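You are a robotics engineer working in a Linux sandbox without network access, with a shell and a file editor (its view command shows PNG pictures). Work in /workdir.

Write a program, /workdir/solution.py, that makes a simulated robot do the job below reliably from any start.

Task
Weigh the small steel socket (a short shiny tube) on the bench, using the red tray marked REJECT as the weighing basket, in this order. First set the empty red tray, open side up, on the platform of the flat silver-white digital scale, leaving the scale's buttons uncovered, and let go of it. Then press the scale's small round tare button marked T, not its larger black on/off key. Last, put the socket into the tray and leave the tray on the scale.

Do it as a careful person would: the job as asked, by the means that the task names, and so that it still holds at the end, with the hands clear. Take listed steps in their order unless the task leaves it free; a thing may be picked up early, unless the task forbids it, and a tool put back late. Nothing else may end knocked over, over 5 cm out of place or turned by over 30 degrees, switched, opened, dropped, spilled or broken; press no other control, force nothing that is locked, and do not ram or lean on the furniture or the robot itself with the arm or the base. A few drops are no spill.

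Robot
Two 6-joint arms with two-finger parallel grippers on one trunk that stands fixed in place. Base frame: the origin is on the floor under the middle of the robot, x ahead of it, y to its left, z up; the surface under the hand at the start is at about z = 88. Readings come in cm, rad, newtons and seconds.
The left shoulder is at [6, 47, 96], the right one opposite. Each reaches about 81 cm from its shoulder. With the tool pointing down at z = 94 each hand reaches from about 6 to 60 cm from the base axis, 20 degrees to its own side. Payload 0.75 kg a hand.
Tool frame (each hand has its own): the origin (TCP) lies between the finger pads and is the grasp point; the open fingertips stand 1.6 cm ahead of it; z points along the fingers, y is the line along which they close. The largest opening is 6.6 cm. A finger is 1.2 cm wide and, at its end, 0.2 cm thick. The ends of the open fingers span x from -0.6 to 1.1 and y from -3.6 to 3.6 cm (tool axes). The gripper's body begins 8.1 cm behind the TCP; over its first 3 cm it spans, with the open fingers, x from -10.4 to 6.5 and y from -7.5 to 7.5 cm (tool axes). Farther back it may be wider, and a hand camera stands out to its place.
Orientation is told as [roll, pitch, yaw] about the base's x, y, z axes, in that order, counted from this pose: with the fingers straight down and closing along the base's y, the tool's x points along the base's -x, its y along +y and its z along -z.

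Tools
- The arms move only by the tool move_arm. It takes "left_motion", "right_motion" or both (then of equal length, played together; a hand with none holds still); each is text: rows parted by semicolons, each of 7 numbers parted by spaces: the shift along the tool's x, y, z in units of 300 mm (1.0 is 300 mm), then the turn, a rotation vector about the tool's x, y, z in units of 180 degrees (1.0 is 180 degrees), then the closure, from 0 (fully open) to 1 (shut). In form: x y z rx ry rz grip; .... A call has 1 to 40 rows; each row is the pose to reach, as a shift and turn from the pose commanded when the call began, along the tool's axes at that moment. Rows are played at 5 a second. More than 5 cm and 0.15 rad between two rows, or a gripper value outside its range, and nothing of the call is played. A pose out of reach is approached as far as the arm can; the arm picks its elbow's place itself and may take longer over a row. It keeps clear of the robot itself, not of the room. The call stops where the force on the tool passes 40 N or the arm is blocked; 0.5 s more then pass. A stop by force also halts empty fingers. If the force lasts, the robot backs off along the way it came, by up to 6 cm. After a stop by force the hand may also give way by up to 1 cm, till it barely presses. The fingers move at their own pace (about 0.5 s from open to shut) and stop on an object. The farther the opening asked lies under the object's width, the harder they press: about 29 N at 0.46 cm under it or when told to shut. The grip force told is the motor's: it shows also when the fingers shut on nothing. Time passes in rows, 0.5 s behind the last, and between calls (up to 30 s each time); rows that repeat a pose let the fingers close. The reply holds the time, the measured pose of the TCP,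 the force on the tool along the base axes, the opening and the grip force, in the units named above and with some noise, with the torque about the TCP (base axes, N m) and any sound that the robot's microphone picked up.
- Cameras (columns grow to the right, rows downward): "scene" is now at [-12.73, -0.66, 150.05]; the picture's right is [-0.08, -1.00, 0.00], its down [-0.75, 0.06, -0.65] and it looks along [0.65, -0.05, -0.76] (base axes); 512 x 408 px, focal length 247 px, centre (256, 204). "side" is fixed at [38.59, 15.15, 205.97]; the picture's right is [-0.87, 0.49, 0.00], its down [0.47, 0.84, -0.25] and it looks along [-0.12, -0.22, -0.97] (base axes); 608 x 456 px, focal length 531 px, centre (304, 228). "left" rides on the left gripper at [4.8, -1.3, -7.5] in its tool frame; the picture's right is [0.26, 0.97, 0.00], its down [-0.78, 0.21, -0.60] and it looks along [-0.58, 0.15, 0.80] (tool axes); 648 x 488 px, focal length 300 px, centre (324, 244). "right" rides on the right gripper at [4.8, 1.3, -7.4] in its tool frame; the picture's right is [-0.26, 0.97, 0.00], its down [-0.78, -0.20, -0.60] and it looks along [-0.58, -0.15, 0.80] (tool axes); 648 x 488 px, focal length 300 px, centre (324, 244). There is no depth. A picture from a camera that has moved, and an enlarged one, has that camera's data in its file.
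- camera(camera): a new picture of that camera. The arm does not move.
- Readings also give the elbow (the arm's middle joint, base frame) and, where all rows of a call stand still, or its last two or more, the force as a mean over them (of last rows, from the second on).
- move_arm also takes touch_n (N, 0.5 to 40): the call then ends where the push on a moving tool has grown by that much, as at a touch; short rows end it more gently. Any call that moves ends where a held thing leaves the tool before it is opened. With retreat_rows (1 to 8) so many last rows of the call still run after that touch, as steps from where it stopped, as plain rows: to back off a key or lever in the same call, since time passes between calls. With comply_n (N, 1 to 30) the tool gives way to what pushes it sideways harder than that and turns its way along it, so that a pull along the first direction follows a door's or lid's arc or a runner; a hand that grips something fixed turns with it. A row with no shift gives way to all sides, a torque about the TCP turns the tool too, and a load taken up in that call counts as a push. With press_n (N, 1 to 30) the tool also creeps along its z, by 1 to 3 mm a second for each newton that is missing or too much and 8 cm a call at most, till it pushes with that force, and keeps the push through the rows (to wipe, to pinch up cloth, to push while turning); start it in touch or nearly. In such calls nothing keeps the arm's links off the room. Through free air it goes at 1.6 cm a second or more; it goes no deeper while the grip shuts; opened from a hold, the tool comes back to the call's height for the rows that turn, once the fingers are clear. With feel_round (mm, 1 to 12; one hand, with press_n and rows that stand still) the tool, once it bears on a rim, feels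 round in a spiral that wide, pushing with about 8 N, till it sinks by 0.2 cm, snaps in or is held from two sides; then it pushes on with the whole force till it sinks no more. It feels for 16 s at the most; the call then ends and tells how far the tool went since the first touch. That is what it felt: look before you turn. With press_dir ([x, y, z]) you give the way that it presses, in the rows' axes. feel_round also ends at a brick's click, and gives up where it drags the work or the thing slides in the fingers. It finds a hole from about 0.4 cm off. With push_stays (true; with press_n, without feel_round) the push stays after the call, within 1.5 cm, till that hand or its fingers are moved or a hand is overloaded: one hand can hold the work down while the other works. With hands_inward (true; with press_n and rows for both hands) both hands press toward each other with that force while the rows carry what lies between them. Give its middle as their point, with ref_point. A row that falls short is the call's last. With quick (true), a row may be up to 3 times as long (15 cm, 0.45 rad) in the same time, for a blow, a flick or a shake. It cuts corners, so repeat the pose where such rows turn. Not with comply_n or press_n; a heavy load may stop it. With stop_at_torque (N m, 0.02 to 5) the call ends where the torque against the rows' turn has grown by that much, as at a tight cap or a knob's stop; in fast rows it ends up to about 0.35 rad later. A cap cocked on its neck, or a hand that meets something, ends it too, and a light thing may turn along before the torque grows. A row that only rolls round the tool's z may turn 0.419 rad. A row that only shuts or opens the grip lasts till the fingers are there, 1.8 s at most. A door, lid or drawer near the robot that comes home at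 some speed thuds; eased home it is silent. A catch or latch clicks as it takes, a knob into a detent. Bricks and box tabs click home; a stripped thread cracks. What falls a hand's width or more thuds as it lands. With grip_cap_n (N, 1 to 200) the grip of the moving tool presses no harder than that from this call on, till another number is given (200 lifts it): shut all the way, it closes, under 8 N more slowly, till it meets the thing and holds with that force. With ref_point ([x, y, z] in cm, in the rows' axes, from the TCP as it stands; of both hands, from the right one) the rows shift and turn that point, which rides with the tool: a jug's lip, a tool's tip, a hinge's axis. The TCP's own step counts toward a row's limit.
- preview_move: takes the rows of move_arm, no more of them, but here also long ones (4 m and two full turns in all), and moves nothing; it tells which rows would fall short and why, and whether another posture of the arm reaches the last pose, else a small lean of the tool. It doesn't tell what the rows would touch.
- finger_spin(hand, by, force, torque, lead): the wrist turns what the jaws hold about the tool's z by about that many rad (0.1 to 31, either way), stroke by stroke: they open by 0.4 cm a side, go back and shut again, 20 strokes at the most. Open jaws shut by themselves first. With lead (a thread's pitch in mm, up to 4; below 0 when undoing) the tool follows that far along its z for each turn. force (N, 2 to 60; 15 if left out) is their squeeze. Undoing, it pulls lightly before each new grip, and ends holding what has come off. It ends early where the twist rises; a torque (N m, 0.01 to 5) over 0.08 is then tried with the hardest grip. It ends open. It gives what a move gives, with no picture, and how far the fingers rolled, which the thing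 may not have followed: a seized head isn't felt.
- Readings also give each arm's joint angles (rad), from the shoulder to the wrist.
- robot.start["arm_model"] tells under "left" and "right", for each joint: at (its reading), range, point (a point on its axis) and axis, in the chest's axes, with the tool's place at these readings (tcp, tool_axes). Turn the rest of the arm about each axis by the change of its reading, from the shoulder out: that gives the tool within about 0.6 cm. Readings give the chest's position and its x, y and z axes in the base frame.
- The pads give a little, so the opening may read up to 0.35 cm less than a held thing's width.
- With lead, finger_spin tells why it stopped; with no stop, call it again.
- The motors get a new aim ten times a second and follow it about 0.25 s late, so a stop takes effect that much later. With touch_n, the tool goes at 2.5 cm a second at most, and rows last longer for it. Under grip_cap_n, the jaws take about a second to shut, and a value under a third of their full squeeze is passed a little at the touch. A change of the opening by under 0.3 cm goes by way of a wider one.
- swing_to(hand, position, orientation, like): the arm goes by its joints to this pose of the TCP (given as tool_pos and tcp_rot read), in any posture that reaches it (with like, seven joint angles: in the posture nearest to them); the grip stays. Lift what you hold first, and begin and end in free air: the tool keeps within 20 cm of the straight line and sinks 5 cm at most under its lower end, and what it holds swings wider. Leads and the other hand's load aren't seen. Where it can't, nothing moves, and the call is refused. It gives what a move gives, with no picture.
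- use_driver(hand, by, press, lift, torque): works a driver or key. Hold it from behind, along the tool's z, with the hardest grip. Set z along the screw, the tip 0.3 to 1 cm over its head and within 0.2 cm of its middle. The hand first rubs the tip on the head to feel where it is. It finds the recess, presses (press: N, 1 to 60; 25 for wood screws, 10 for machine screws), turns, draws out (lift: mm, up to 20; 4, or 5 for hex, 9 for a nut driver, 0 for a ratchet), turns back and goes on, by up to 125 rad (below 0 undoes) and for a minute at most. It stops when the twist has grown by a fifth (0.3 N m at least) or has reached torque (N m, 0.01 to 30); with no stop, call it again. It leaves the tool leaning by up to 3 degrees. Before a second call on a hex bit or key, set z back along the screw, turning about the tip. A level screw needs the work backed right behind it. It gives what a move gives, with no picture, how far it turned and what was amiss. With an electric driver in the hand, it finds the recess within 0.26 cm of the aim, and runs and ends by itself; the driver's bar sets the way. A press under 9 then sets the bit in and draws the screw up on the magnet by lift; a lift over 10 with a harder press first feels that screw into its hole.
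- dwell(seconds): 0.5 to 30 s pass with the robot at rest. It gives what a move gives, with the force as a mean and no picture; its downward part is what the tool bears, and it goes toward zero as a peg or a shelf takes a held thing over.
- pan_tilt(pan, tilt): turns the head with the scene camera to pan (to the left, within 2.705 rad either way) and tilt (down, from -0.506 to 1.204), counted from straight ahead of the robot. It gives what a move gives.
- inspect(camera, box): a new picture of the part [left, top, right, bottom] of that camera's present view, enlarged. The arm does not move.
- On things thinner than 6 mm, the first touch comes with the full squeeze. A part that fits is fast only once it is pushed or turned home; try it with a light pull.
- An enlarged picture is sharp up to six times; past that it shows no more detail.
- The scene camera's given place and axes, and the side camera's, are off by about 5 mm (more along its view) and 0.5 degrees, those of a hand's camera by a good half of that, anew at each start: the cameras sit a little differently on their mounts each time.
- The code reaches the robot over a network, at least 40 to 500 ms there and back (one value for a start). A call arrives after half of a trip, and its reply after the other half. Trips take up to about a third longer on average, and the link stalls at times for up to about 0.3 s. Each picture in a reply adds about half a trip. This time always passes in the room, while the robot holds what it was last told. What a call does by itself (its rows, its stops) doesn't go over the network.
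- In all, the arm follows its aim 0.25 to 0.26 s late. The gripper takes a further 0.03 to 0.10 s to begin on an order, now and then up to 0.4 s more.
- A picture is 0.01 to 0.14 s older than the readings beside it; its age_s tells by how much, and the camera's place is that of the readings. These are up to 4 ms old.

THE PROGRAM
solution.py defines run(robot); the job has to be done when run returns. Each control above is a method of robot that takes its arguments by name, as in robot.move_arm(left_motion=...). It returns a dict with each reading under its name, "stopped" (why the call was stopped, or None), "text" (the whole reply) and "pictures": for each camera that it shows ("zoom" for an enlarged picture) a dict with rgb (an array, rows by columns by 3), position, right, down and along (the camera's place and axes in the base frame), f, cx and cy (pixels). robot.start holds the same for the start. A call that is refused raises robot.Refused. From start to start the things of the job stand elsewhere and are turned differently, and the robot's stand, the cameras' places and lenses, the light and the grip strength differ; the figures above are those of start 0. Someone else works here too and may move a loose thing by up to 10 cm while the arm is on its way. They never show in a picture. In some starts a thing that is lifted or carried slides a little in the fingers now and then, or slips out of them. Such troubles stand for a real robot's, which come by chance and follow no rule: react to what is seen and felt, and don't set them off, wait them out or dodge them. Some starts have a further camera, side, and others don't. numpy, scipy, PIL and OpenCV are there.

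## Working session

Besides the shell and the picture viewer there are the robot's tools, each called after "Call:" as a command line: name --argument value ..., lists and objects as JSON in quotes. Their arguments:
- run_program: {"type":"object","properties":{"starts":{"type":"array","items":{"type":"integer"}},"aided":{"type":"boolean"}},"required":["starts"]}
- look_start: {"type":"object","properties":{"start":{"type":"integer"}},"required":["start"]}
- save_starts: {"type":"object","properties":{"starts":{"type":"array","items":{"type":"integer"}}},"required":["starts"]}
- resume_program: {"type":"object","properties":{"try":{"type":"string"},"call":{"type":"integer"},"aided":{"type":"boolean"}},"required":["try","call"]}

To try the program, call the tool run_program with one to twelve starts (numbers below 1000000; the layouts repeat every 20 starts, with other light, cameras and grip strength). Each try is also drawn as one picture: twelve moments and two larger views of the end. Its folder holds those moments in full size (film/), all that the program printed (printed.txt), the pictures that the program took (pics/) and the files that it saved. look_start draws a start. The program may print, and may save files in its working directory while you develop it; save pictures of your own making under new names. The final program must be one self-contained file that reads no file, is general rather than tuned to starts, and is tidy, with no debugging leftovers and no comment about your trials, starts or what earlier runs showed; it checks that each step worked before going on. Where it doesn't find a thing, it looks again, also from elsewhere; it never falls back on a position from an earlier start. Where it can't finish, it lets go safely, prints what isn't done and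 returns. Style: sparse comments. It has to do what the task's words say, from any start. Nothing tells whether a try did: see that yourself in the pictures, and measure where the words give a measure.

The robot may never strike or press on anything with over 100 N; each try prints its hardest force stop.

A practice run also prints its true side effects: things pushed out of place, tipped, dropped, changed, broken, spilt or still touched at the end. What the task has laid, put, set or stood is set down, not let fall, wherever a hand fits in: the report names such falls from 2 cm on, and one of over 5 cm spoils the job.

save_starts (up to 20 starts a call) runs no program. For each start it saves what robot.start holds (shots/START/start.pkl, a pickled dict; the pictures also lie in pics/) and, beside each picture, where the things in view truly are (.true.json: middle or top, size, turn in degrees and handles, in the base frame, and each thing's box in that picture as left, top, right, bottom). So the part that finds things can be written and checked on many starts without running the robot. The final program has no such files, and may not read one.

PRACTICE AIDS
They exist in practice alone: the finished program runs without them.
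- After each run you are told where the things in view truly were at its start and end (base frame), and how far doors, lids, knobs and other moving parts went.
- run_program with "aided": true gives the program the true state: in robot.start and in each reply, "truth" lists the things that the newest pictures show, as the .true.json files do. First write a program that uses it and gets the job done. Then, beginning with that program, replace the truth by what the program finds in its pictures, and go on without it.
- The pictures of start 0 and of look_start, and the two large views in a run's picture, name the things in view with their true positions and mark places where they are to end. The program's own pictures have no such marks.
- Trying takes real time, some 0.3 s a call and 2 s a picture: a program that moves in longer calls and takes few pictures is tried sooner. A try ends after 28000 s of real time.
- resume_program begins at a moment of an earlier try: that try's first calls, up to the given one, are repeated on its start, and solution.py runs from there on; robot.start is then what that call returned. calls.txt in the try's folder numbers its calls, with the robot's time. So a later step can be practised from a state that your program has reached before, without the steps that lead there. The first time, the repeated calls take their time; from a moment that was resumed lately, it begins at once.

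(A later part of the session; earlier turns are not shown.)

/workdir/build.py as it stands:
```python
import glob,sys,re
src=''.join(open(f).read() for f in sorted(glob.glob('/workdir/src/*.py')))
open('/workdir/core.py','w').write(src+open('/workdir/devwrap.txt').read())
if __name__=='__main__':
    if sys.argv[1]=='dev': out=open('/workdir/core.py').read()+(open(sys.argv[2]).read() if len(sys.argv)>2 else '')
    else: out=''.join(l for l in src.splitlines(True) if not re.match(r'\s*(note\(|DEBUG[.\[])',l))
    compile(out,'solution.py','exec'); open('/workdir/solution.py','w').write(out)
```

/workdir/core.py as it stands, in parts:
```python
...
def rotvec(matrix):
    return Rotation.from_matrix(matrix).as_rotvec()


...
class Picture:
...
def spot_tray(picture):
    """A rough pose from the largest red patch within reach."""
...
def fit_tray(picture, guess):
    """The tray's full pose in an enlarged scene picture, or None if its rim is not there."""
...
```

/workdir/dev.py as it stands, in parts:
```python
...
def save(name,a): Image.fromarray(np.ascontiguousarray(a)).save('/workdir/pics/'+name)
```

Call:
run_program --starts '[52,53,54,55,56,57,58,59,60,61,62,63]'

```text
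start 52: the program ran to its end; ended at 124 s after 98 calls; force stops 0; side effects: none; picture: runs/018_start52/film.png
truly, at the start (base frame, cm): parts tray middle [33.8, 20.2, 90.5], turned 109.0 degrees; parts scale pan top [34.5, -12.5, 89.8], turned -90.0 degrees; parts scale tare button middle [21.6, -20.3, 89.9], slid to -0.0 (shut 0.0, open 0.2); socket middle [32.4, -44.6, 89.4], turned -118.0 degrees; parts scale middle [32.7, -12.5, 88.9], turned -90.0 degrees; tester power switch middle [47.4, 44.2, 90.8], turned to 40.0 degrees (shut -40.0, open 40.0); scale power key middle [21.6, -4.7, 90.1], slid to -0.0 (shut 0.0, open 0.3); leak test button middle [52.2, 28.0, 94.4], slid to -0.0 (shut 0.0, open 0.3); tester reset button middle [52.2, 23.0, 94.4], slid to -0.0 (shut 0.0, open 0.3); lid latch middle [60.0, 18.8, 101.2], turned to 0.0 degrees (shut 0.0, open 95.0); calibration pallet middle [62.8, -27.5, 95.3], turned -90.0 degrees
truly, at the end (base frame, cm): parts tray middle [36.5, -9.9, 92.3], turned 90.0 degrees; parts scale pan top [34.5, -12.5, 89.8], turned -90.0 degrees; parts scale tare button middle [21.6, -20.3, 89.9], slid to -0.0 (shut 0.0, open 0.2); socket middle [34.1, -12.9, 91.6], turned -84.0 degrees; tester power switch middle [47.4, 44.2, 90.8], turned to 40.0 degrees (shut -40.0, open 40.0); leak test button middle [52.2, 28.0, 94.4], slid to -0.0 (shut 0.0, open 0.3); cast housing middle [62.8, -60.0, 94.7], turned -90.0 degrees; setting block middle [53.0, -78.5, 89.0], turned -94.0 degrees; tester reset button middle [52.2, 23.0, 94.4], slid to -0.0 (shut 0.0, open 0.3)
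truly, parts that move: parts scale tare button slides from 0 (shut) to 2 (open) mm: -0 at the start, -0 to 2 on the way, -0 at the end; tester power switch turns from -40 (shut) to 40 (open) degrees: 40 at the start, 40 to 40 on the way, 40 at the end; scale power key slides from 0 (shut) to 3 (open) mm: -0 at the start, -0 to -0 on the way, -0 at the end; leak test button slides from 0 (shut) to 3 (open) mm: -0 at the start, -0 to -0 on the way, -0 at the end; tester reset button slides from 0 (shut) to 3 (open) mm: -0 at the start, -0 to -0 on the way, -0 at the end; lid latch turns from 0 (shut) to 95 (open) degrees: 0 at the start, 0 to 0 on the way, 0 at the end; leak tester lid turns from 0 (shut) to 100 (open) degrees: -0 at the start, -0 to -0 on the way, -0 at the end; probe plunger slides from 0 (shut) to 60 (open) mm: -0 at the start, -0 to -0 on the way, -0 at the end
Done: the tray is on the scale, the scale was tared and the socket is in the tray.

start 53: the program ran to its end; ended at 147 s after 133 calls; force stops 0; side effects: none; picture: runs/018_start53/film.png
truly, at the start (base frame, cm): parts tray middle [40.4, 17.5, 90.5], turned -85.0 degrees; parts scale pan top [39.5, -12.5, 89.8], turned -90.0 degrees; parts scale tare button middle [26.6, -20.3, 89.9], slid to -0.0 (shut 0.0, open 0.2); socket middle [50.1, -32.2, 89.4], turned -12.0 degrees; scale power key middle [26.6, -4.7, 90.1], slid to -0.0 (shut 0.0, open 0.3); parts scale middle [37.7, -12.5, 88.9], turned -90.0 degrees; tester reset button middle [57.2, 23.0, 94.4], slid to -0.0 (shut 0.0, open 0.3); leak test button middle [57.2, 28.0, 94.4], slid to -0.0 (shut 0.0, open 0.3); lid latch middle [65.0, 18.8, 101.2], turned to 0.0 degrees (shut 0.0, open 95.0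); calibration pallet middle [67.8, -27.5, 95.3], turned -90.0 degrees
truly, at the end (base frame, cm): parts tray middle [41.8, -9.7, 92.3], turned -90.0 degrees; parts scale pan top [39.5, -12.5, 89.8], turned -90.0 degrees; parts scale tare button middle [26.6, -20.3, 89.9], slid to -0.0 (shut 0.0, open 0.2); socket middle [39.1, -11.9, 91.6], turned 11.0 degrees; tester power switch middle [52.4, 44.2, 90.8], turned to 40.0 degrees (shut -40.0, open 40.0); leak test button middle [57.2, 28.0, 94.4], slid to -0.0 (shut 0.0, open 0.3)
truly, parts that move: parts scale tare button slides from 0 (shut) to 2 (open) mm: -0 at the start, -0 to 2 on the way, -0 at the end; scale power key slides from 0 (shut) to 3 (open) mm: -0 at the start, -0 to -0 on the way, -0 at the end; tester reset button slides from 0 (shut) to 3 (open) mm: -0 at the start, -0 to -0 on the way, -0 at the end; leak test button slides from 0 (shut) to 3 (open) mm: -0 at the start, -0 to -0 on the way, -0 at the end; lid latch turns from 0 (shut) to 95 (open) degrees: 0 at the start, 0 to 0 on the way, 0 at the end; tester power switch turns from -40 (shut) to 40 (open) degrees: 40 at the start, 40 to 40 on the way, 40 at the end; leak tester lid turns from 0 (shut) to 100 (open) degrees: -0 at the start, -0 to -0 on the way, -0 at the end; probe plunger slides from 0 (shut) to 60 (open) mm: -0 at the start, -0 to -0 on the way, -0 at the end
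Done: the tray is on the scale, the scale was tared and the socket is in the tray.

start 54: the program ran to its end; ended at 120 s after 100 calls; force stops 0; side effects: none; picture: runs/018_start54/film.png
truly, at the start (base frame, cm): parts tray middle [36.8, 22.8, 90.5], turned 2.0 degrees; parts scale pan top [39.5, -12.5, 89.8], turned -90.0 degrees; parts scale tare button middle [26.6, -20.3, 89.9], slid to -0.0 (shut 0.0, open 0.2); socket middle [45.7, -35.2, 89.4], turned -134.0 degrees; scale power key middle [26.6, -4.7, 90.1], slid to -0.0 (shut 0.0, open 0.3); parts scale middle [37.7, -12.5, 88.9], turned -90.0 degrees; tester reset button middle [57.2, 23.0, 94.4], slid to -0.0 (shut 0.0, open 0.3); lid latch middle [65.0, 18.8, 101.2], turned to 0.0 degrees (shut 0.0, open 95.0); leak test button middle [57.2, 28.0, 94.4], slid to -0.0 (shut 0.0, open 0.3)
truly, at the end (base frame, cm): parts tray middle [41.7, -9.8, 92.3], turned 0.0 degrees; parts scale pan top [39.5, -12.5, 89.8], turned -90.0 degrees; parts scale tare button middle [26.6, -20.3, 89.9], slid to -0.0 (shut 0.0, open 0.2); socket middle [38.5, -12.7, 91.6], turned -111.0 degrees; tester power switch middle [52.4, 44.2, 90.8], turned to 40.0 degrees (shut -40.0, open 40.0)
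truly, parts that move: parts scale tare button slides from 0 (shut) to 2 (open) mm: -0 at the start, -0 to 2 on the way, -0 at the end; scale power key slides from 0 (shut) to 3 (open) mm: -0 at the start, -0 to -0 on the way, -0 at the end; tester reset button slides from 0 (shut) to 3 (open) mm: -0 at the start, -0 to -0 on the way, -0 at the end; lid latch turns from 0 (shut) to 95 (open) degrees: 0 at the start, 0 to 0 on the way, 0 at the end; leak test button slides from 0 (shut) to 3 (open) mm: -0 at the start, -0 to -0 on the way, -0 at the end; tester power switch turns from -40 (shut) to 40 (open) degrees: 40 at the start, 40 to 40 on the way, 40 at the end; leak tester lid turns from 0 (shut) to 100 (open) degrees: -0 at the start, -0 to -0 on the way, -0 at the end; probe plunger slides from 0 (shut) to 60 (open) mm: -0 at the start, -0 to -0 on the way, -0 at the end
Done: the tray is on the scale, the scale was tared and the socket is in the tray.

start 55: the program ran to its end; ended at 112 s after 98 calls; force stops 0; side effects: none; picture: runs/018_start55/film.png
truly, at the start (base frame, cm): parts tray middle [40.5, 24.1, 90.5], turned 93.0 degrees; parts scale pan top [39.5, -12.5, 89.8], turned -90.0 degrees; parts scale tare button middle [26.6, -20.3, 89.9], slid to -0.0 (shut 0.0, open 0.2); socket middle [29.4, -34.1, 89.4], turned 141.0 degrees; scale power key middle [26.6, -4.7, 90.1], slid to -0.0 (shut 0.0, open 0.3); parts scale middle [37.7, -12.5, 88.9], turned -90.0 degrees; tester reset button middle [57.2, 23.0, 94.4], slid to -0.0 (shut 0.0, open 0.3); leak test button middle [57.2, 28.0, 94.4], slid to -0.0 (shut 0.0, open 0.3); lid latch middle [65.0, 18.8, 101.2], turned to 0.0 degrees (shut 0.0, open 95.0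)
truly, at the end (base frame, cm): parts tray middle [41.6, -9.7, 92.3], turned 90.0 degrees; parts scale pan top [39.5, -12.5, 89.8], turned -90.0 degrees; parts scale tare button middle [26.6, -20.3, 89.9], slid to -0.0 (shut 0.0, open 0.2); socket middle [38.3, -12.9, 91.6], turned -173.0 degrees; tester power switch middle [52.4, 44.2, 90.8], turned to 40.0 degrees (shut -40.0, open 40.0); leak test button middle [57.2, 28.0, 94.4], slid to -0.0 (shut 0.0, open 0.3)
truly, parts that move: parts scale tare button slides from 0 (shut) to 2 (open) mm: -0 at the start, -0 to 2 on the way, -0 at the end; scale power key slides from 0 (shut) to 3 (open) mm: -0 at the start, -0 to -0 on the way, -0 at the end; tester reset button slides from 0 (shut) to 3 (open) mm: -0 at the start, -0 to -0 on the way, -0 at the end; leak test button slides from 0 (shut) to 3 (open) mm: -0 at the start, -0 to -0 on the way, -0 at the end; lid latch turns from 0 (shut) to 95 (open) degrees: 0 at the start, 0 to 0 on the way, 0 at the end; tester power switch turns from -40 (shut) to 40 (open) degrees: 40 at the start, 40 to 40 on the way, 40 at the end; leak tester lid turns from 0 (shut) to 100 (open) degrees: -0 at the start, -0 to -0 on the way, -0 at the end
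Done: the tray is on the scale, the scale was tared and the socket is in the tray.

start 56: the program ran to its end; ended at 98 s after 98 calls; force stops 0; side effects: none; picture: runs/018_start56/film.png
truly, at the start (base frame, cm): parts tray middle [33.6, 19.0, 90.5], turned -82.0 degrees; parts scale pan top [34.5, -12.5, 89.8], turned -90.0 degrees; parts scale tare button middle [21.6, -20.3, 89.9], slid to -0.0 (shut 0.0, open 0.2); socket middle [24.2, -43.5, 89.4], turned -55.0 degrees; tester power switch middle [47.4, 44.2, 90.8], turned to 40.0 degrees (shut -40.0, open 40.0); leak test button middle [52.2, 28.0, 94.4], slid to -0.0 (shut 0.0, open 0.3); parts scale middle [32.7, -12.5, 88.9], turned -90.0 degrees; tester reset button middle [52.2, 23.0, 94.4], slid to -0.0 (shut 0.0, open 0.3); calibration pallet middle [62.8, -27.5, 95.3], turned -90.0 degrees; lid latch middle [60.0, 18.8, 101.2], turned to 0.0 degrees (shut 0.0, open 95.0); leak tester lid middle [70.9, 32.0, 98.9], turned to -0.0 degrees (shut 0.0, open 100.0); scale power key middle [21.6, -4.7, 90.1], slid to -0.0 (shut 0.0, open 0.3); cast housing middle [62.8, -60.0, 94.7], turned -90.0 degrees
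truly, at the end (base frame, cm): parts tray middle [36.7, -9.7, 92.3], turned -90.0 degrees; parts scale pan top [34.5, -12.5, 89.8], turned -90.0 degrees; parts scale tare button middle [21.6, -20.3, 89.9], slid to -0.0 (shut 0.0, open 0.2); socket middle [34.0, -13.2, 91.6], turned -11.0 degrees; tester power switch middle [47.4, 44.2, 90.8], turned to 40.0 degrees (shut -40.0, open 40.0); leak test button middle [52.2, 28.0, 94.4], slid to -0.0 (shut 0.0, open 0.3); cast housing middle [62.8, -60.0, 94.7], turned -90.0 degrees; setting block middle [53.0, -78.5, 89.0], turned -94.0 degrees; tester reset button middle [52.2, 23.0, 94.4], slid to -0.0 (shut 0.0, open 0.3)
truly, parts that move: parts scale tare button slides from 0 (shut) to 2 (open) mm: -0 at the start, -0 to 2 on the way, -0 at the end; tester power switch turns from -40 (shut) to 40 (open) degrees: 40 at the start, 40 to 40 on the way, 40 at the end; leak test button slides from 0 (shut) to 3 (open) mm: -0 at the start, -0 to -0 on the way, -0 at the end; tester reset button slides from 0 (shut) to 3 (open) mm: -0 at the start, -0 to -0 on the way, -0 at the end; lid latch turns from 0 (shut) to 95 (open) degrees: 0 at the start, 0 to 0 on the way, 0 at the end; leak tester lid turns from 0 (shut) to 100 (open) degrees: -0 at the start, -0 to -0 on the way, -0 at the end; scale power key slides from 0 (shut) to 3 (open) mm: -0 at the start, -0 to -0 on the way, -0 at the end
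Done: the tray is on the scale, the scale was tared and the socket is in the tray.

start 57: the program ran to its end; ended at 122 s after 113 calls; force stops 0; side effects: none; picture: runs/018_start57/film.png
truly, at the start (base frame, cm): parts tray middle [37.5, 25.5, 90.5], turned 179.0 degrees; parts scale pan top [39.5, -7.5, 89.8], turned -90.0 degrees; parts scale tare button middle [26.6, -15.3, 89.9], slid to -0.0 (shut 0.0, open 0.2); socket middle [43.9, -34.3, 89.4], turned -152.0 degrees; scale power key middle [26.6, 0.3, 90.1], slid to -0.0 (shut 0.0, open 0.3); parts scale middle [37.7, -7.5, 88.9], turned -90.0 degrees; tester reset button middle [57.2, 28.0, 94.4], slid to -0.0 (shut 0.0, open 0.3); lid latch middle [65.0, 23.8, 101.2], turned to 0.0 degrees (shut 0.0, open 95.0); leak test button middle [57.2, 33.0, 94.4], slid to -0.0 (shut 0.0, open 0.3)
truly, at the end (base frame, cm): parts tray middle [41.6, -4.8, 92.3], turned 180.0 degrees; parts scale pan top [39.5, -7.5, 89.8], turned -90.0 degrees; parts scale tare button middle [26.6, -15.3, 89.9], slid to -0.0 (shut 0.0, open 0.2); socket middle [39.1, -7.8, 91.6], turned -122.0 degrees; tester power switch middle [52.4, 49.2, 90.8], turned to 40.0 degrees (shut -40.0, open 40.0); leak test button middle [57.2, 33.0, 94.4], slid to -0.0 (shut 0.0, open 0.3); setting block middle [58.0, -73.5, 89.0], turned -94.0 degrees; tester reset button middle [57.2, 28.0, 94.4], slid to -0.0 (shut 0.0, open 0.3)
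truly, parts that move: parts scale tare button slides from 0 (shut) to 2 (open) mm: -0 at the start, -0 to 2 on the way, -0 at the end; scale power key slides from 0 (shut) to 3 (open) mm: -0 at the start, -0 to -0 on the way, -0 at the end; tester reset button slides from 0 (shut) to 3 (open) mm: -0 at the start, -0 to -0 on the way, -0 at the end; lid latch turns from 0 (shut) to 95 (open) degrees: 0 at the start, 0 to 0 on the way, 0 at the end; leak test button slides from 0 (shut) to 3 (open) mm: -0 at the start, -0 to -0 on the way, -0 at the end; tester power switch turns from -40 (shut) to 40 (open) degrees: 40 at the start, 40 to 40 on the way, 40 at the end; leak tester lid turns from 0 (shut) to 100 (open) degrees: -0 at the start, -0 to -0 on the way, -0 at the end; probe plunger slides from 0 (shut) to 60 (open) mm: -0 at the start, -0 to -0 on the way, -0 at the end
Done: the tray is on the scale, the scale was tared and the socket is in the tray.

start 58: the program ran to its end; ended at 104 s after 98 calls; force stops 0; side effects: none; picture: runs/018_start58/film.png
truly, at the start (base frame, cm): parts tray middle [38.6, 27.6, 90.5], turned -93.0 degrees; parts scale pan top [39.5, -7.5, 89.8], turned -90.0 degrees; parts scale tare button middle [26.6, -15.3, 89.9], slid to -0.0 (shut 0.0, open 0.2); socket middle [39.2, -44.5, 89.4], turned -70.0 degrees; scale power key middle [26.6, 0.3, 90.1], slid to -0.0 (shut 0.0, open 0.3); parts scale middle [37.7, -7.5, 88.9], turned -90.0 degrees; tester reset button middle [57.2, 28.0, 94.4], slid to -0.0 (shut 0.0, open 0.3); leak test button middle [57.2, 33.0, 94.4], slid to -0.0 (shut 0.0, open 0.3); lid latch middle [65.0, 23.8, 101.2], turned to 0.0 degrees (shut 0.0, open 95.0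); calibration pallet middle [67.8, -22.5, 95.3], turned -90.0 degrees
truly, at the end (base frame, cm): parts tray middle [41.8, -4.9, 92.3], turned -90.0 degrees; parts scale pan top [39.5, -7.5, 89.8], turned -90.0 degrees; parts scale tare button middle [26.6, -15.3, 89.9], slid to -0.0 (shut 0.0, open 0.2); socket middle [39.9, -7.9, 91.6], turned -49.0 degrees; tester power switch middle [52.4, 49.2, 90.8], turned to 40.0 degrees (shut -40.0, open 40.0); leak test button middle [57.2, 33.0, 94.4], slid to -0.0 (shut 0.0, open 0.3); setting block middle [58.0, -73.5, 89.0], turned -94.0 degrees
truly, parts that move: parts scale tare button slides from 0 (shut) to 2 (open) mm: -0 at the start, -0 to 2 on the way, -0 at the end; scale power key slides from 0 (shut) to 3 (open) mm: -0 at the start, -0 to -0 on the way, -0 at the end; tester reset button slides from 0 (shut) to 3 (open) mm: -0 at the start, -0 to -0 on the way, -0 at the end; leak test button slides from 0 (shut) to 3 (open) mm: -0 at the start, -0 to -0 on the way, -0 at the end; lid latch turns from 0 (shut) to 95 (open) degrees: 0 at the start, 0 to 0 on the way, 0 at the end; tester power switch turns from -40 (shut) to 40 (open) degrees: 40 at the start, 40 to 40 on the way, 40 at the end; leak tester lid turns from 0 (shut) to 100 (open) degrees: -0 at the start, -0 to -0 on the way, -0 at the end; probe plunger slides from 0 (shut) to 60 (open) mm: -0 at the start, -0 to -0 on the way, -0 at the end
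Done: the tray is on the scale, the scale was tared and the socket is in the tray.

start 59: the program ran to its end; ended at 116 s after 98 calls; force stops 0; side effects: none; picture: runs/018_start59/film.png
truly, at the start (base frame, cm): parts tray middle [37.3, 22.9, 90.5], turned -3.0 degrees; parts scale pan top [39.5, -12.5, 89.8], turned -90.0 degrees; parts scale tare button middle [26.6, -20.3, 89.9], slid to -0.0 (shut 0.0, open 0.2); socket middle [37.4, -46.1, 89.4], turned -116.0 degrees; scale power key middle [26.6, -4.7, 90.1], slid to -0.0 (shut 0.0, open 0.3); parts scale middle [37.7, -12.5, 88.9], turned -90.0 degrees; tester reset button middle [57.2, 23.0, 94.4], slid to -0.0 (shut 0.0, open 0.3); lid latch middle [65.0, 18.8, 101.2], turned to 0.0 degrees (shut 0.0, open 95.0); leak test button middle [57.2, 28.0, 94.4], slid to -0.0 (shut 0.0, open 0.3); calibration pallet middle [67.8, -27.5, 95.3], turned -90.0 degrees
truly, at the end (base frame, cm): parts tray middle [41.5, -9.8, 92.3], turned 0.0 degrees; parts scale pan top [39.5, -12.5, 89.8], turned -90.0 degrees; parts scale tare button middle [26.6, -20.3, 89.9], slid to -0.0 (shut 0.0, open 0.2); socket middle [39.5, -12.3, 91.6], turned -75.0 degrees; tester power switch middle [52.4, 44.2, 90.8], turned to 40.0 degrees (shut -40.0, open 40.0)
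truly, parts that move: parts scale tare button slides from 0 (shut) to 2 (open) mm: -0 at the start, -0 to 2 on the way, -0 at the end; scale power key slides from 0 (shut) to 3 (open) mm: -0 at the start, -0 to -0 on the way, -0 at the end; tester reset button slides from 0 (shut) to 3 (open) mm: -0 at the start, -0 to -0 on the way, -0 at the end; lid latch turns from 0 (shut) to 95 (open) degrees: 0 at the start, 0 to 0 on the way, 0 at the end; leak test button slides from 0 (shut) to 3 (open) mm: -0 at the start, -0 to -0 on the way, -0 at the end; tester power switch turns from -40 (shut) to 40 (open) degrees: 40 at the start, 40 to 40 on the way, 40 at the end; leak tester lid turns from 0 (shut) to 100 (open) degrees: -0 at the start, -0 to -0 on the way, -0 at the end; probe plunger slides from 0 (shut) to 60 (open) mm: -0 at the start, -0 to -0 on the way, -0 at the end
Done: the tray is on the scale, the scale was tared and the socket is in the tray.

start 60: the program ran to its end; ended at 169 s after 117 calls; force stops 0; side effects: none; picture: runs/018_start60/film.png
truly, at the start (base frame, cm): parts tray middle [35.5, 21.1, 90.5], turned 3.0 degrees; parts scale pan top [34.5, -17.5, 89.8], turned -90.0 degrees; parts scale tare button middle [21.6, -25.3, 89.9], slid to -0.0 (shut 0.0, open 0.2); socket middle [42.2, -51.7, 89.4], turned -105.0 degrees; tester power switch middle [47.4, 39.2, 90.8], turned to 40.0 degrees (shut -40.0, open 40.0); parts scale middle [32.7, -17.5, 88.9], turned -90.0 degrees; scale power key middle [21.6, -9.7, 90.1], slid to -0.0 (shut 0.0, open 0.3); leak test button middle [52.2, 23.0, 94.4], slid to -0.0 (shut 0.0, open 0.3); tester reset button middle [52.2, 18.0, 94.4], slid to -0.0 (shut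 0.0, open 0.3); calibration pallet middle [62.8, -32.5, 95.3], turned -90.0 degrees; leak tester lid middle [70.9, 27.0, 98.9], turned to -0.0 degrees (shut 0.0, open 100.0); lid latch middle [60.0, 13.8, 101.2], turned to 0.0 degrees (shut 0.0, open 95.0)
truly, at the end (base frame, cm): parts tray middle [36.6, -14.9, 92.3], turned -1.0 degrees; parts scale pan top [34.5, -17.5, 89.8], turned -90.0 degrees; parts scale tare button middle [21.6, -25.3, 89.9], slid to -0.0 (shut 0.0, open 0.2); socket middle [33.4, -19.2, 91.6], turned -79.0 degrees; tester power switch middle [47.4, 39.2, 90.8], turned to 40.0 degrees (shut -40.0, open 40.0); cast housing middle [62.8, -65.0, 94.7], turned -90.0 degrees; parts scale middle [32.7, -17.5, 88.9], turned -90.0 degrees; leak test button middle [52.2, 23.0, 94.4], slid to -0.0 (shut 0.0, open 0.3)
truly, parts that move: parts scale tare button slides from 0 (shut) to 2 (open) mm: -0 at the start, -0 to 1.9 on the way, -0 at the end; tester power switch turns from -40 (shut) to 40 (open) degrees: 40 at the start, 40 to 40 on the way, 40 at the end; scale power key slides from 0 (shut) to 3 (open) mm: -0 at the start, -0 to -0 on the way, -0 at the end; leak test button slides from 0 (shut) to 3 (open) mm: -0 at the start, -0 to -0 on the way, -0 at the end; tester reset button slides from 0 (shut) to 3 (open) mm: -0 at the start, -0 to -0 on the way, -0 at the end; leak tester lid turns from 0 (shut) to 100 (open) degrees: -0 at the start, -0 to -0 on the way, -0 at the end; lid latch turns from 0 (shut) to 95 (open) degrees: 0 at the start, 0 to 0 on the way, 0 at the end; probe plunger slides from 0 (shut) to 60 (open) mm: -0 at the start, -0 to -0 on the way, -0 at the end
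Done: the tray is on the scale, the scale was tared and the socket is in the tray.

start 61: the program ran to its end; ended at 111 s after 98 calls; force stops 0; side effects: none; picture: runs/018_start61/film.png
truly, at the start (base frame, cm): parts tray middle [38.4, 22.5, 90.5], turned 10.0 degrees; parts scale pan top [39.5, -7.5, 89.8], turned -90.0 degrees; parts scale tare button middle [26.6, -15.3, 89.9], slid to -0.0 (shut 0.0, open 0.2); socket middle [28.6, -32.5, 89.4], turned 142.0 degrees; scale power key middle [26.6, 0.3, 90.1], slid to -0.0 (shut 0.0, open 0.3); parts scale middle [37.7, -7.5, 88.9], turned -90.0 degrees; tester reset button middle [57.2, 28.0, 94.4], slid to -0.0 (shut 0.0, open 0.3); lid latch middle [65.0, 23.8, 101.2], turned to 0.0 degrees (shut 0.0, open 95.0); leak test button middle [57.2, 33.0, 94.4], slid to -0.0 (shut 0.0, open 0.3)
truly, at the end (base frame, cm): parts tray middle [41.6, -4.8, 92.3], turned 0.0 degrees; parts scale pan top [39.5, -7.5, 89.8], turned -90.0 degrees; parts scale tare button middle [26.6, -15.3, 89.9], slid to -0.0 (shut 0.0, open 0.2); socket middle [39.0, -7.5, 91.6], turned -177.0 degrees; tester power switch middle [52.4, 49.2, 90.8], turned to 40.0 degrees (shut -40.0, open 40.0); leak test button middle [57.2, 33.0, 94.4], slid to -0.0 (shut 0.0, open 0.3); setting block middle [58.0, -73.5, 89.0], turned -94.0 degrees; tester reset button middle [57.2, 28.0, 94.4], slid to -0.0 (shut 0.0, open 0.3)
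truly, parts that move: parts scale tare button slides from 0 (shut) to 2 (open) mm: -0 at the start, -0 to 2 on the way, -0 at the end; scale power key slides from 0 (shut) to 3 (open) mm: -0 at the start, -0 to -0 on the way, -0 at the end; tester reset button slides from 0 (shut) to 3 (open) mm: -0 at the start, -0 to -0 on the way, -0 at the end; lid latch turns from 0 (shut) to 95 (open) degrees: 0 at the start, 0 to 0 on the way, 0 at the end; leak test button slides from 0 (shut) to 3 (open) mm: -0 at the start, -0 to -0 on the way, -0 at the end; tester power switch turns from -40 (shut) to 40 (open) degrees: 40 at the start, 40 to 40 on the way, 40 at the end; leak tester lid turns from 0 (shut) to 100 (open) degrees: -0 at the start, -0 to -0 on the way, -0 at the end
Done: the tray is on the scale, the scale was tared and the socket is in the tray.

start 62: the program ran to its end; ended at 110 s after 118 calls; force stops 0; side effects: none; picture: runs/018_start62/film.png
truly, at the start (base frame, cm): parts tray middle [39.1, 14.1, 90.5], turned -161.0 degrees; parts scale pan top [39.5, -17.5, 89.8], turned -90.0 degrees; parts scale tare button middle [26.6, -25.3, 89.9], slid to -0.0 (shut 0.0, open 0.2); socket middle [38.8, -48.4, 89.4], turned -142.0 degrees; parts scale middle [37.7, -17.5, 88.9], turned -90.0 degrees; tester power switch middle [52.4, 39.2, 90.8], turned to 40.0 degrees (shut -40.0, open 40.0); scale power key middle [26.6, -9.7, 90.1], slid to -0.0 (shut 0.0, open 0.3); calibration pallet middle [67.8, -32.5, 95.3], turned -90.0 degrees; lid latch middle [65.0, 13.8, 101.2], turned to 0.0 degrees (shut 0.0, open 95.0); leak tester lid middle [75.9, 27.0, 98.9], turned to -0.0 degrees (shut 0.0, open 100.0)
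truly, at the end (base frame, cm): parts tray middle [41.5, -14.5, 92.3], turned 179.0 degrees; parts scale pan top [39.5, -17.5, 89.8], turned -90.0 degrees; parts scale tare button middle [26.6, -25.3, 89.9], slid to -0.0 (shut 0.0, open 0.2); socket middle [39.7, -16.9, 91.6], turned -104.0 degrees; tester power switch middle [52.4, 39.2, 90.8], turned to 40.0 degrees (shut -40.0, open 40.0)
truly, parts that move: parts scale tare button slides from 0 (shut) to 2 (open) mm: -0 at the start, -0 to 2 on the way, -0 at the end; tester power switch turns from -40 (shut) to 40 (open) degrees: 40 at the start, 40 to 40 on the way, 40 at the end; scale power key slides from 0 (shut) to 3 (open) mm: -0 at the start, -0 to -0 on the way, -0 at the end; lid latch turns from 0 (shut) to 95 (open) degrees: 0 at the start, 0 to 0 on the way, 0 at the end; leak tester lid turns from 0 (shut) to 100 (open) degrees: -0 at the start, -0 to -0 on the way, -0 at the end; leak test button slides from 0 (shut) to 3 (open) mm: -0 at the start, -0 to -0 on the way, -0 at the end; tester reset button slides from 0 (shut) to 3 (open) mm: -0 at the start, -0 to -0 on the way, -0 at the end; probe plunger slides from 0 (shut) to 60 (open) mm: -0 at the start, -0 to -0 on the way, -0 at the end
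Done: the tray is on the scale, the scale was tared and the socket is in the tray.

start 63: the program ran to its end; ended at 123 s after 120 calls; force stops 0; side effects: none; picture: runs/018_start63/film.png
truly, at the start (base frame, cm): parts tray middle [39.2, 15.1, 90.5], turned 174.0 degrees; parts scale pan top [39.5, -12.5, 89.8], turned -90.0 degrees; parts scale tare button middle [26.6, -20.3, 89.9], slid to -0.0 (shut 0.0, open 0.2); socket middle [41.8, -39.8, 89.4], turned 131.0 degrees; scale power key middle [26.6, -4.7, 90.1], slid to -0.0 (shut 0.0, open 0.3); parts scale middle [37.7, -12.5, 88.9], turned -90.0 degrees; tester reset button middle [57.2, 23.0, 94.4], slid to -0.0 (shut 0.0, open 0.3); lid latch middle [65.0, 18.8, 101.2], turned to 0.0 degrees (shut 0.0, open 95.0); leak test button middle [57.2, 28.0, 94.4], slid to -0.0 (shut 0.0, open 0.3); calibration pallet middle [67.8, -27.5, 95.3], turned -90.0 degrees
truly, at the end (base frame, cm): parts tray middle [41.6, -9.4, 92.3], turned -180.0 degrees; parts scale pan top [39.5, -12.5, 89.8], turned -90.0 degrees; parts scale tare button middle [26.6, -20.3, 89.9], slid to -0.0 (shut 0.0, open 0.2); socket middle [44.5, -12.6, 91.6], turned 166.0 degrees; tester power switch middle [52.4, 44.2, 90.8], turned to 40.0 degrees (shut -40.0, open 40.0); leak test button middle [57.2, 28.0, 94.4], slid to -0.0 (shut 0.0, open 0.3)
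truly, parts that move: parts scale tare button slides from 0 (shut) to 2 (open) mm: -0 at the start, -0 to 2 on the way, -0 at the end; scale power key slides from 0 (shut) to 3 (open) mm: -0 at the start, -0 to -0 on the way, -0 at the end; tester reset button slides from 0 (shut) to 3 (open) mm: -0 at the start, -0 to -0 on the way, -0 at the end; lid latch turns from 0 (shut) to 95 (open) degrees: 0 at the start, 0 to 0 on the way, 0 at the end; leak test button slides from 0 (shut) to 3 (open) mm: -0 at the start, -0 to -0 on the way, -0 at the end; tester power switch turns from -40 (shut) to 40 (open) degrees: 40 at the start, 40 to 40 on the way, 40 at the end; leak tester lid turns from 0 (shut) to 100 (open) degrees: -0 at the start, -0 to -0 on the way, -0 at the end; probe plunger slides from 0 (shut) to 60 (open) mm: -0 at the start, -0 to -0 on the way, -0 at the end
Done: the tray is on the scale, the scale was tared and the socket is in the tray.
```

```bash
cd /workdir && md5sum solution.py final_v1.py && ls runs/018_start53 runs/018_start53/film | head -40; ls runs/018_start53/pics | head -8; ls runs/018_start53/pics | wc -l; for s in 52 53 57 60 62 63; do echo "== $s: $(cat runs/018_start$s/printed.txt | head -3)"; awk '{printf "%s", ($4=="move_arm"?"m":$4=="camera"?"c":$4=="inspect"?"i":$4=="swing_to"?" |S" $1 "@" int($2) "s ":"p")}' runs/018_start$s/calls.txt; echo; done; grep -il "left the tool" -r runs/018_start*/ --include=*.txt --include=*.json | head
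```

```text
a1fcb00a0759d31fc5dc46ed4e513ff5  solution.py
a1fcb00a0759d31fc5dc46ed4e513ff5  final_v1.py
runs/018_start53:
calls.txt
film
film.png
pics
printed.txt
solution.py

runs/018_start53/film:
00_0s.png
01_11s.png
02_18s.png
03_38s.png
04_50s.png
05_62s.png
06_70s.png
07_89s.png
08_107s.png
09_116s.png
10_141s.png
11_147s.png
000_left.json
000_left.png
000_right.json
000_right.png
000_scene.json
000_scene.png
000_side.json
000_side.png
160
== 52: Done: the tray is on the scale, the scale was tared and the socket is in the tray.
m |S2@2s m |S4@6s pccccicicimmicmicmimimimimimiimimimmm |S42@56s cicimmcimcimcimmmmm |S62@79s ciciiiiimmcimcimcimcimmmimmmmm |S93@121s cicii
== 53: Done: the tray is on the scale, the scale was tared and the socket is in the tray.
m |S2@4s m |S4@8s pccccicicimmicmicmimimimimimiimimimmm |S42@50s cicimmcimcimcimmmmm |S62@69s ciciiiiiiimmcimcimcimcimmmimmmmm |S95@107s ciciiiiiimmicmicmimimimiimimimmm |S128@145s cicii
== 57: Done: the tray is on the scale, the scale was tared and the socket is in the tray.
m |S2@4s m |S4@8s pccccicicimmicmimm |S23@23s cicimmicmicmimimimimimiimimimmm |S55@63s cicimmcimcimcimmmmm |S75@83s ciciiiiiiimmcimcimcimcimmmimmmmm |S108@120s cicii
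== 60: Done: the tray is on the scale, the scale was tared and the socket is in the tray.
m |S2@3s m |S4@7s pccccicicimmicmicmimimimimimiimimimmm |S42@65s cicimmcimcimcimmmmm |S62@91s ciciiiiiimmcimcimm |S81@116s ciciiiiimmcimcimcimcimmmimmmmm |S112@165s cicii
== 62: Done: the tray is on the scale, the scale was tared and the socket is in the tray.
m |S2@2s m |S4@6s pccccicicimmicmicmimimimimimiimimimimmm |S44@45s cicimmcimcimcimmmmm |S64@63s ciciiiiimmcimcimm |S82@77s ciciiiiimmcimcimcimcimmmimmmmm |S113@109s cicii
== 63: Done: the tray is on the scale, the scale was tared and the socket is in the tray.
m |S2@4s m |S4@8s pccccicicimmicmicmimimimimimiimimimimmm |S44@51s cicimmcimcimcimmmmm |S64@70s ciciiiiiiimmcimcimm |S84@87s ciciiiiimmcimcimcimcimmmimmmmm |S115@121s cicii
```

View /workdir/runs/018_start53/film.png

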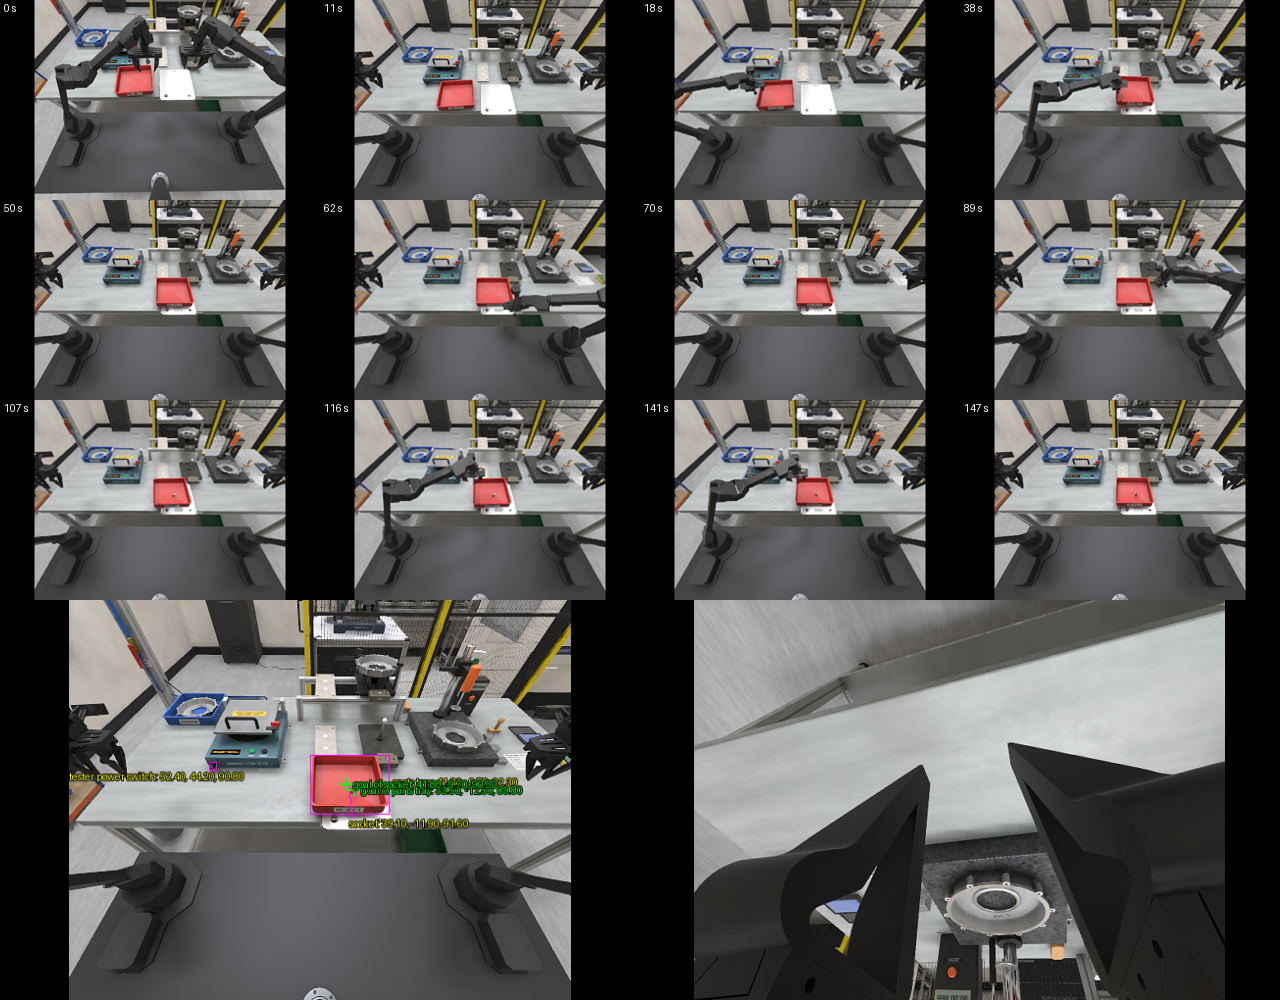

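```bash
cd /workdir && ls runs/018_start53/pics | grep png | tr '\n' ' '; echo; sed -n 60,100p runs/018_start53/calls.txt | tr '\n' ';'
```

```text
000_left.png 000_right.png 000_scene.png 000_side.png 007_scene.png 008_left.png 009_right.png 010_scene.png 011_zoom.png 012_scene.png 013_zoom.png 014_scene.png 015_zoom.png 018_zoom.png 019_left.png 022_zoom.png 023_left.png 025_zoom.png 028_zoom.png 030_zoom.png 032_zoom.png 035_zoom.png 037_zoom.png 038_zoom.png 041_zoom.png 043_zoom.png 050_scene.png 051_zoom.png 052_scene.png 053_zoom.png 056_right.png 057_zoom.png 060_right.png 061_zoom.png 063_right.png 064_zoom.png 073_scene.png 074_zoom.png 075_scene.png 076_zoom.png 077_zoom.png 078_zoom.png 079_zoom.png 080_zoom.png 081_zoom.png 082_zoom.png 086_right.png 087_zoom.png 090_right.png 091_zoom.png 093_right.png 094_zoom.png 096_right.png 097_zoom.png 103_zoom.png 112_scene.png 113_zoom.png 114_scene.png 115_zoom.png 116_zoom.png 117_zoom.png 118_zoom.png 119_zoom.png 120_zoom.png 124_zoom.png 125_left.png 127_zoom.png 128_left.png 130_zoom.png 133_zoom.png 135_zoom.png 137_zoom.png 138_zoom.png 141_zoom.png 143_zoom.png 149_scene.png 150_zoom.png 151_scene.png 152_zoom.png 153_zoom.png 
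60 65.7 s move_arm;61 68.8 s move_arm;62 69.6 s swing_to;63 69.8 s camera;64 70.0 s inspect;65 70.4 s camera;66 70.7 s inspect;67 71.1 s inspect;68 73.2 s inspect;69 73.8 s inspect;70 74.4 s inspect;71 75.0 s inspect;72 75.8 s inspect;73 78.9 s move_arm;74 80.0 s move_arm;75 80.1 s camera;76 80.4 s inspect;77 82.2 s move_arm;78 82.3 s camera;79 82.6 s inspect;80 84.0 s move_arm;81 84.2 s camera;82 84.4 s inspect;83 86.7 s move_arm;84 86.8 s camera;85 87.0 s inspect;86 89.1 s move_arm;87 91.2 s move_arm;88 94.8 s move_arm;89 95.0 s inspect;90 96.4 s move_arm;91 98.9 s move_arm;92 100.6 s move_arm;93 103.1 s move_arm;94 106.9 s move_arm;95 107.8 s swing_to;96 108.0 s camera;97 108.2 s inspect;98 108.6 s camera;99 108.8 s inspect;100 109.3 s inspect;
```

```bash
cd /workdir && cat > mp.py <<'E'
import sys
from PIL import Image, ImageDraw
cols,w=int(sys.argv[1]),int(sys.argv[2]); ims=[]
for a in sys.argv[3:]:
    run,tags=a.split(':')
    for t in tags.split(','): ims.append((run+' '+t,Image.open(f'runs/{run}/pics/{t}.png').convert('RGB')))
h=int(w*0.8); im=Image.new('RGB',(w*cols,h*((len(ims)+cols-1)//cols)))
for k,(n,a) in enumerate(ims):
    s=min(w/a.width,h/a.height); a=a.resize((int(a.width*s),int(a.height*s)),Image.LANCZOS)
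    ImageDraw.Draw(a).text((3,3),n,fill=(255,255,0)); im.paste(a,(w*(k%cols),h*(k//cols)))
im.save('pics/m.png')
E
python3 mp.py 3 460 018_start53:076_zoom,103_zoom,113_zoom,115_zoom,135_zoom,152_zoom
python3 build.py dev >/dev/null; cp final_v1.py solution.py
cat > t16.py <<'E'
import sys,json,glob
from core import *
from PIL import Image
def load(run,t):
    d=json.load(open(f'runs/{run}/pics/{t}.json')); d['rgb']=np.array(Image.open(f'runs/{run}/pics/{t}.png').convert('RGB')); return d
run=sys.argv[1]
for t in sys.argv[2:]:
    d=load(run,t)
    try: p=Picture(d)
    except Exception as e: print(d.keys()); raise
    g=spot_tray(p); tr=g and fit_tray(p,g)
    print(t,tr and (tr.pos.round(2),np.degrees(rotvec(tr.rot)).round(1)))
E
python3 t16.py 018_start53 074_zoom 103_zoom 113_zoom 130_zoom 133_zoom 135_zoom 137_zoom 141_zoom 143_zoom 150_zoom
```

```text
074_zoom (array([42.07, -9.81, 93.54]), array([0.1, 0.1, 0.4]))
103_zoom (array([41.83, -8.16, 93.47]), array([0.1, 0. , 2.6]))
113_zoom (array([41.39, -7.73, 93.49]), array([0. , 0. , 2.1]))
130_zoom (array([41.43, -7.75, 93.46]), array([ 0.1, -0. ,  2.1]))
133_zoom (array([41.5 , -7.62, 93.46]), array([-0.3, -0.1,  2.3]))
135_zoom (array([40.88, -7.29, 93.54]), array([-0.1,  0.4,  4.2]))
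137_zoom (array([40.59, -7.51, 94.9 ]), array([2.3, 0.7, 4. ]))
141_zoom (array([41.88, -9.84, 97.23]), array([-1.7, -1.1, -0. ]))
143_zoom (array([42.16, -9.8 , 93.61]), array([-0. , -0.4, -0.3]))
150_zoom (array([42.14, -9.77, 93.54]), array([ 0. ,  0.1, -0.2]))
```

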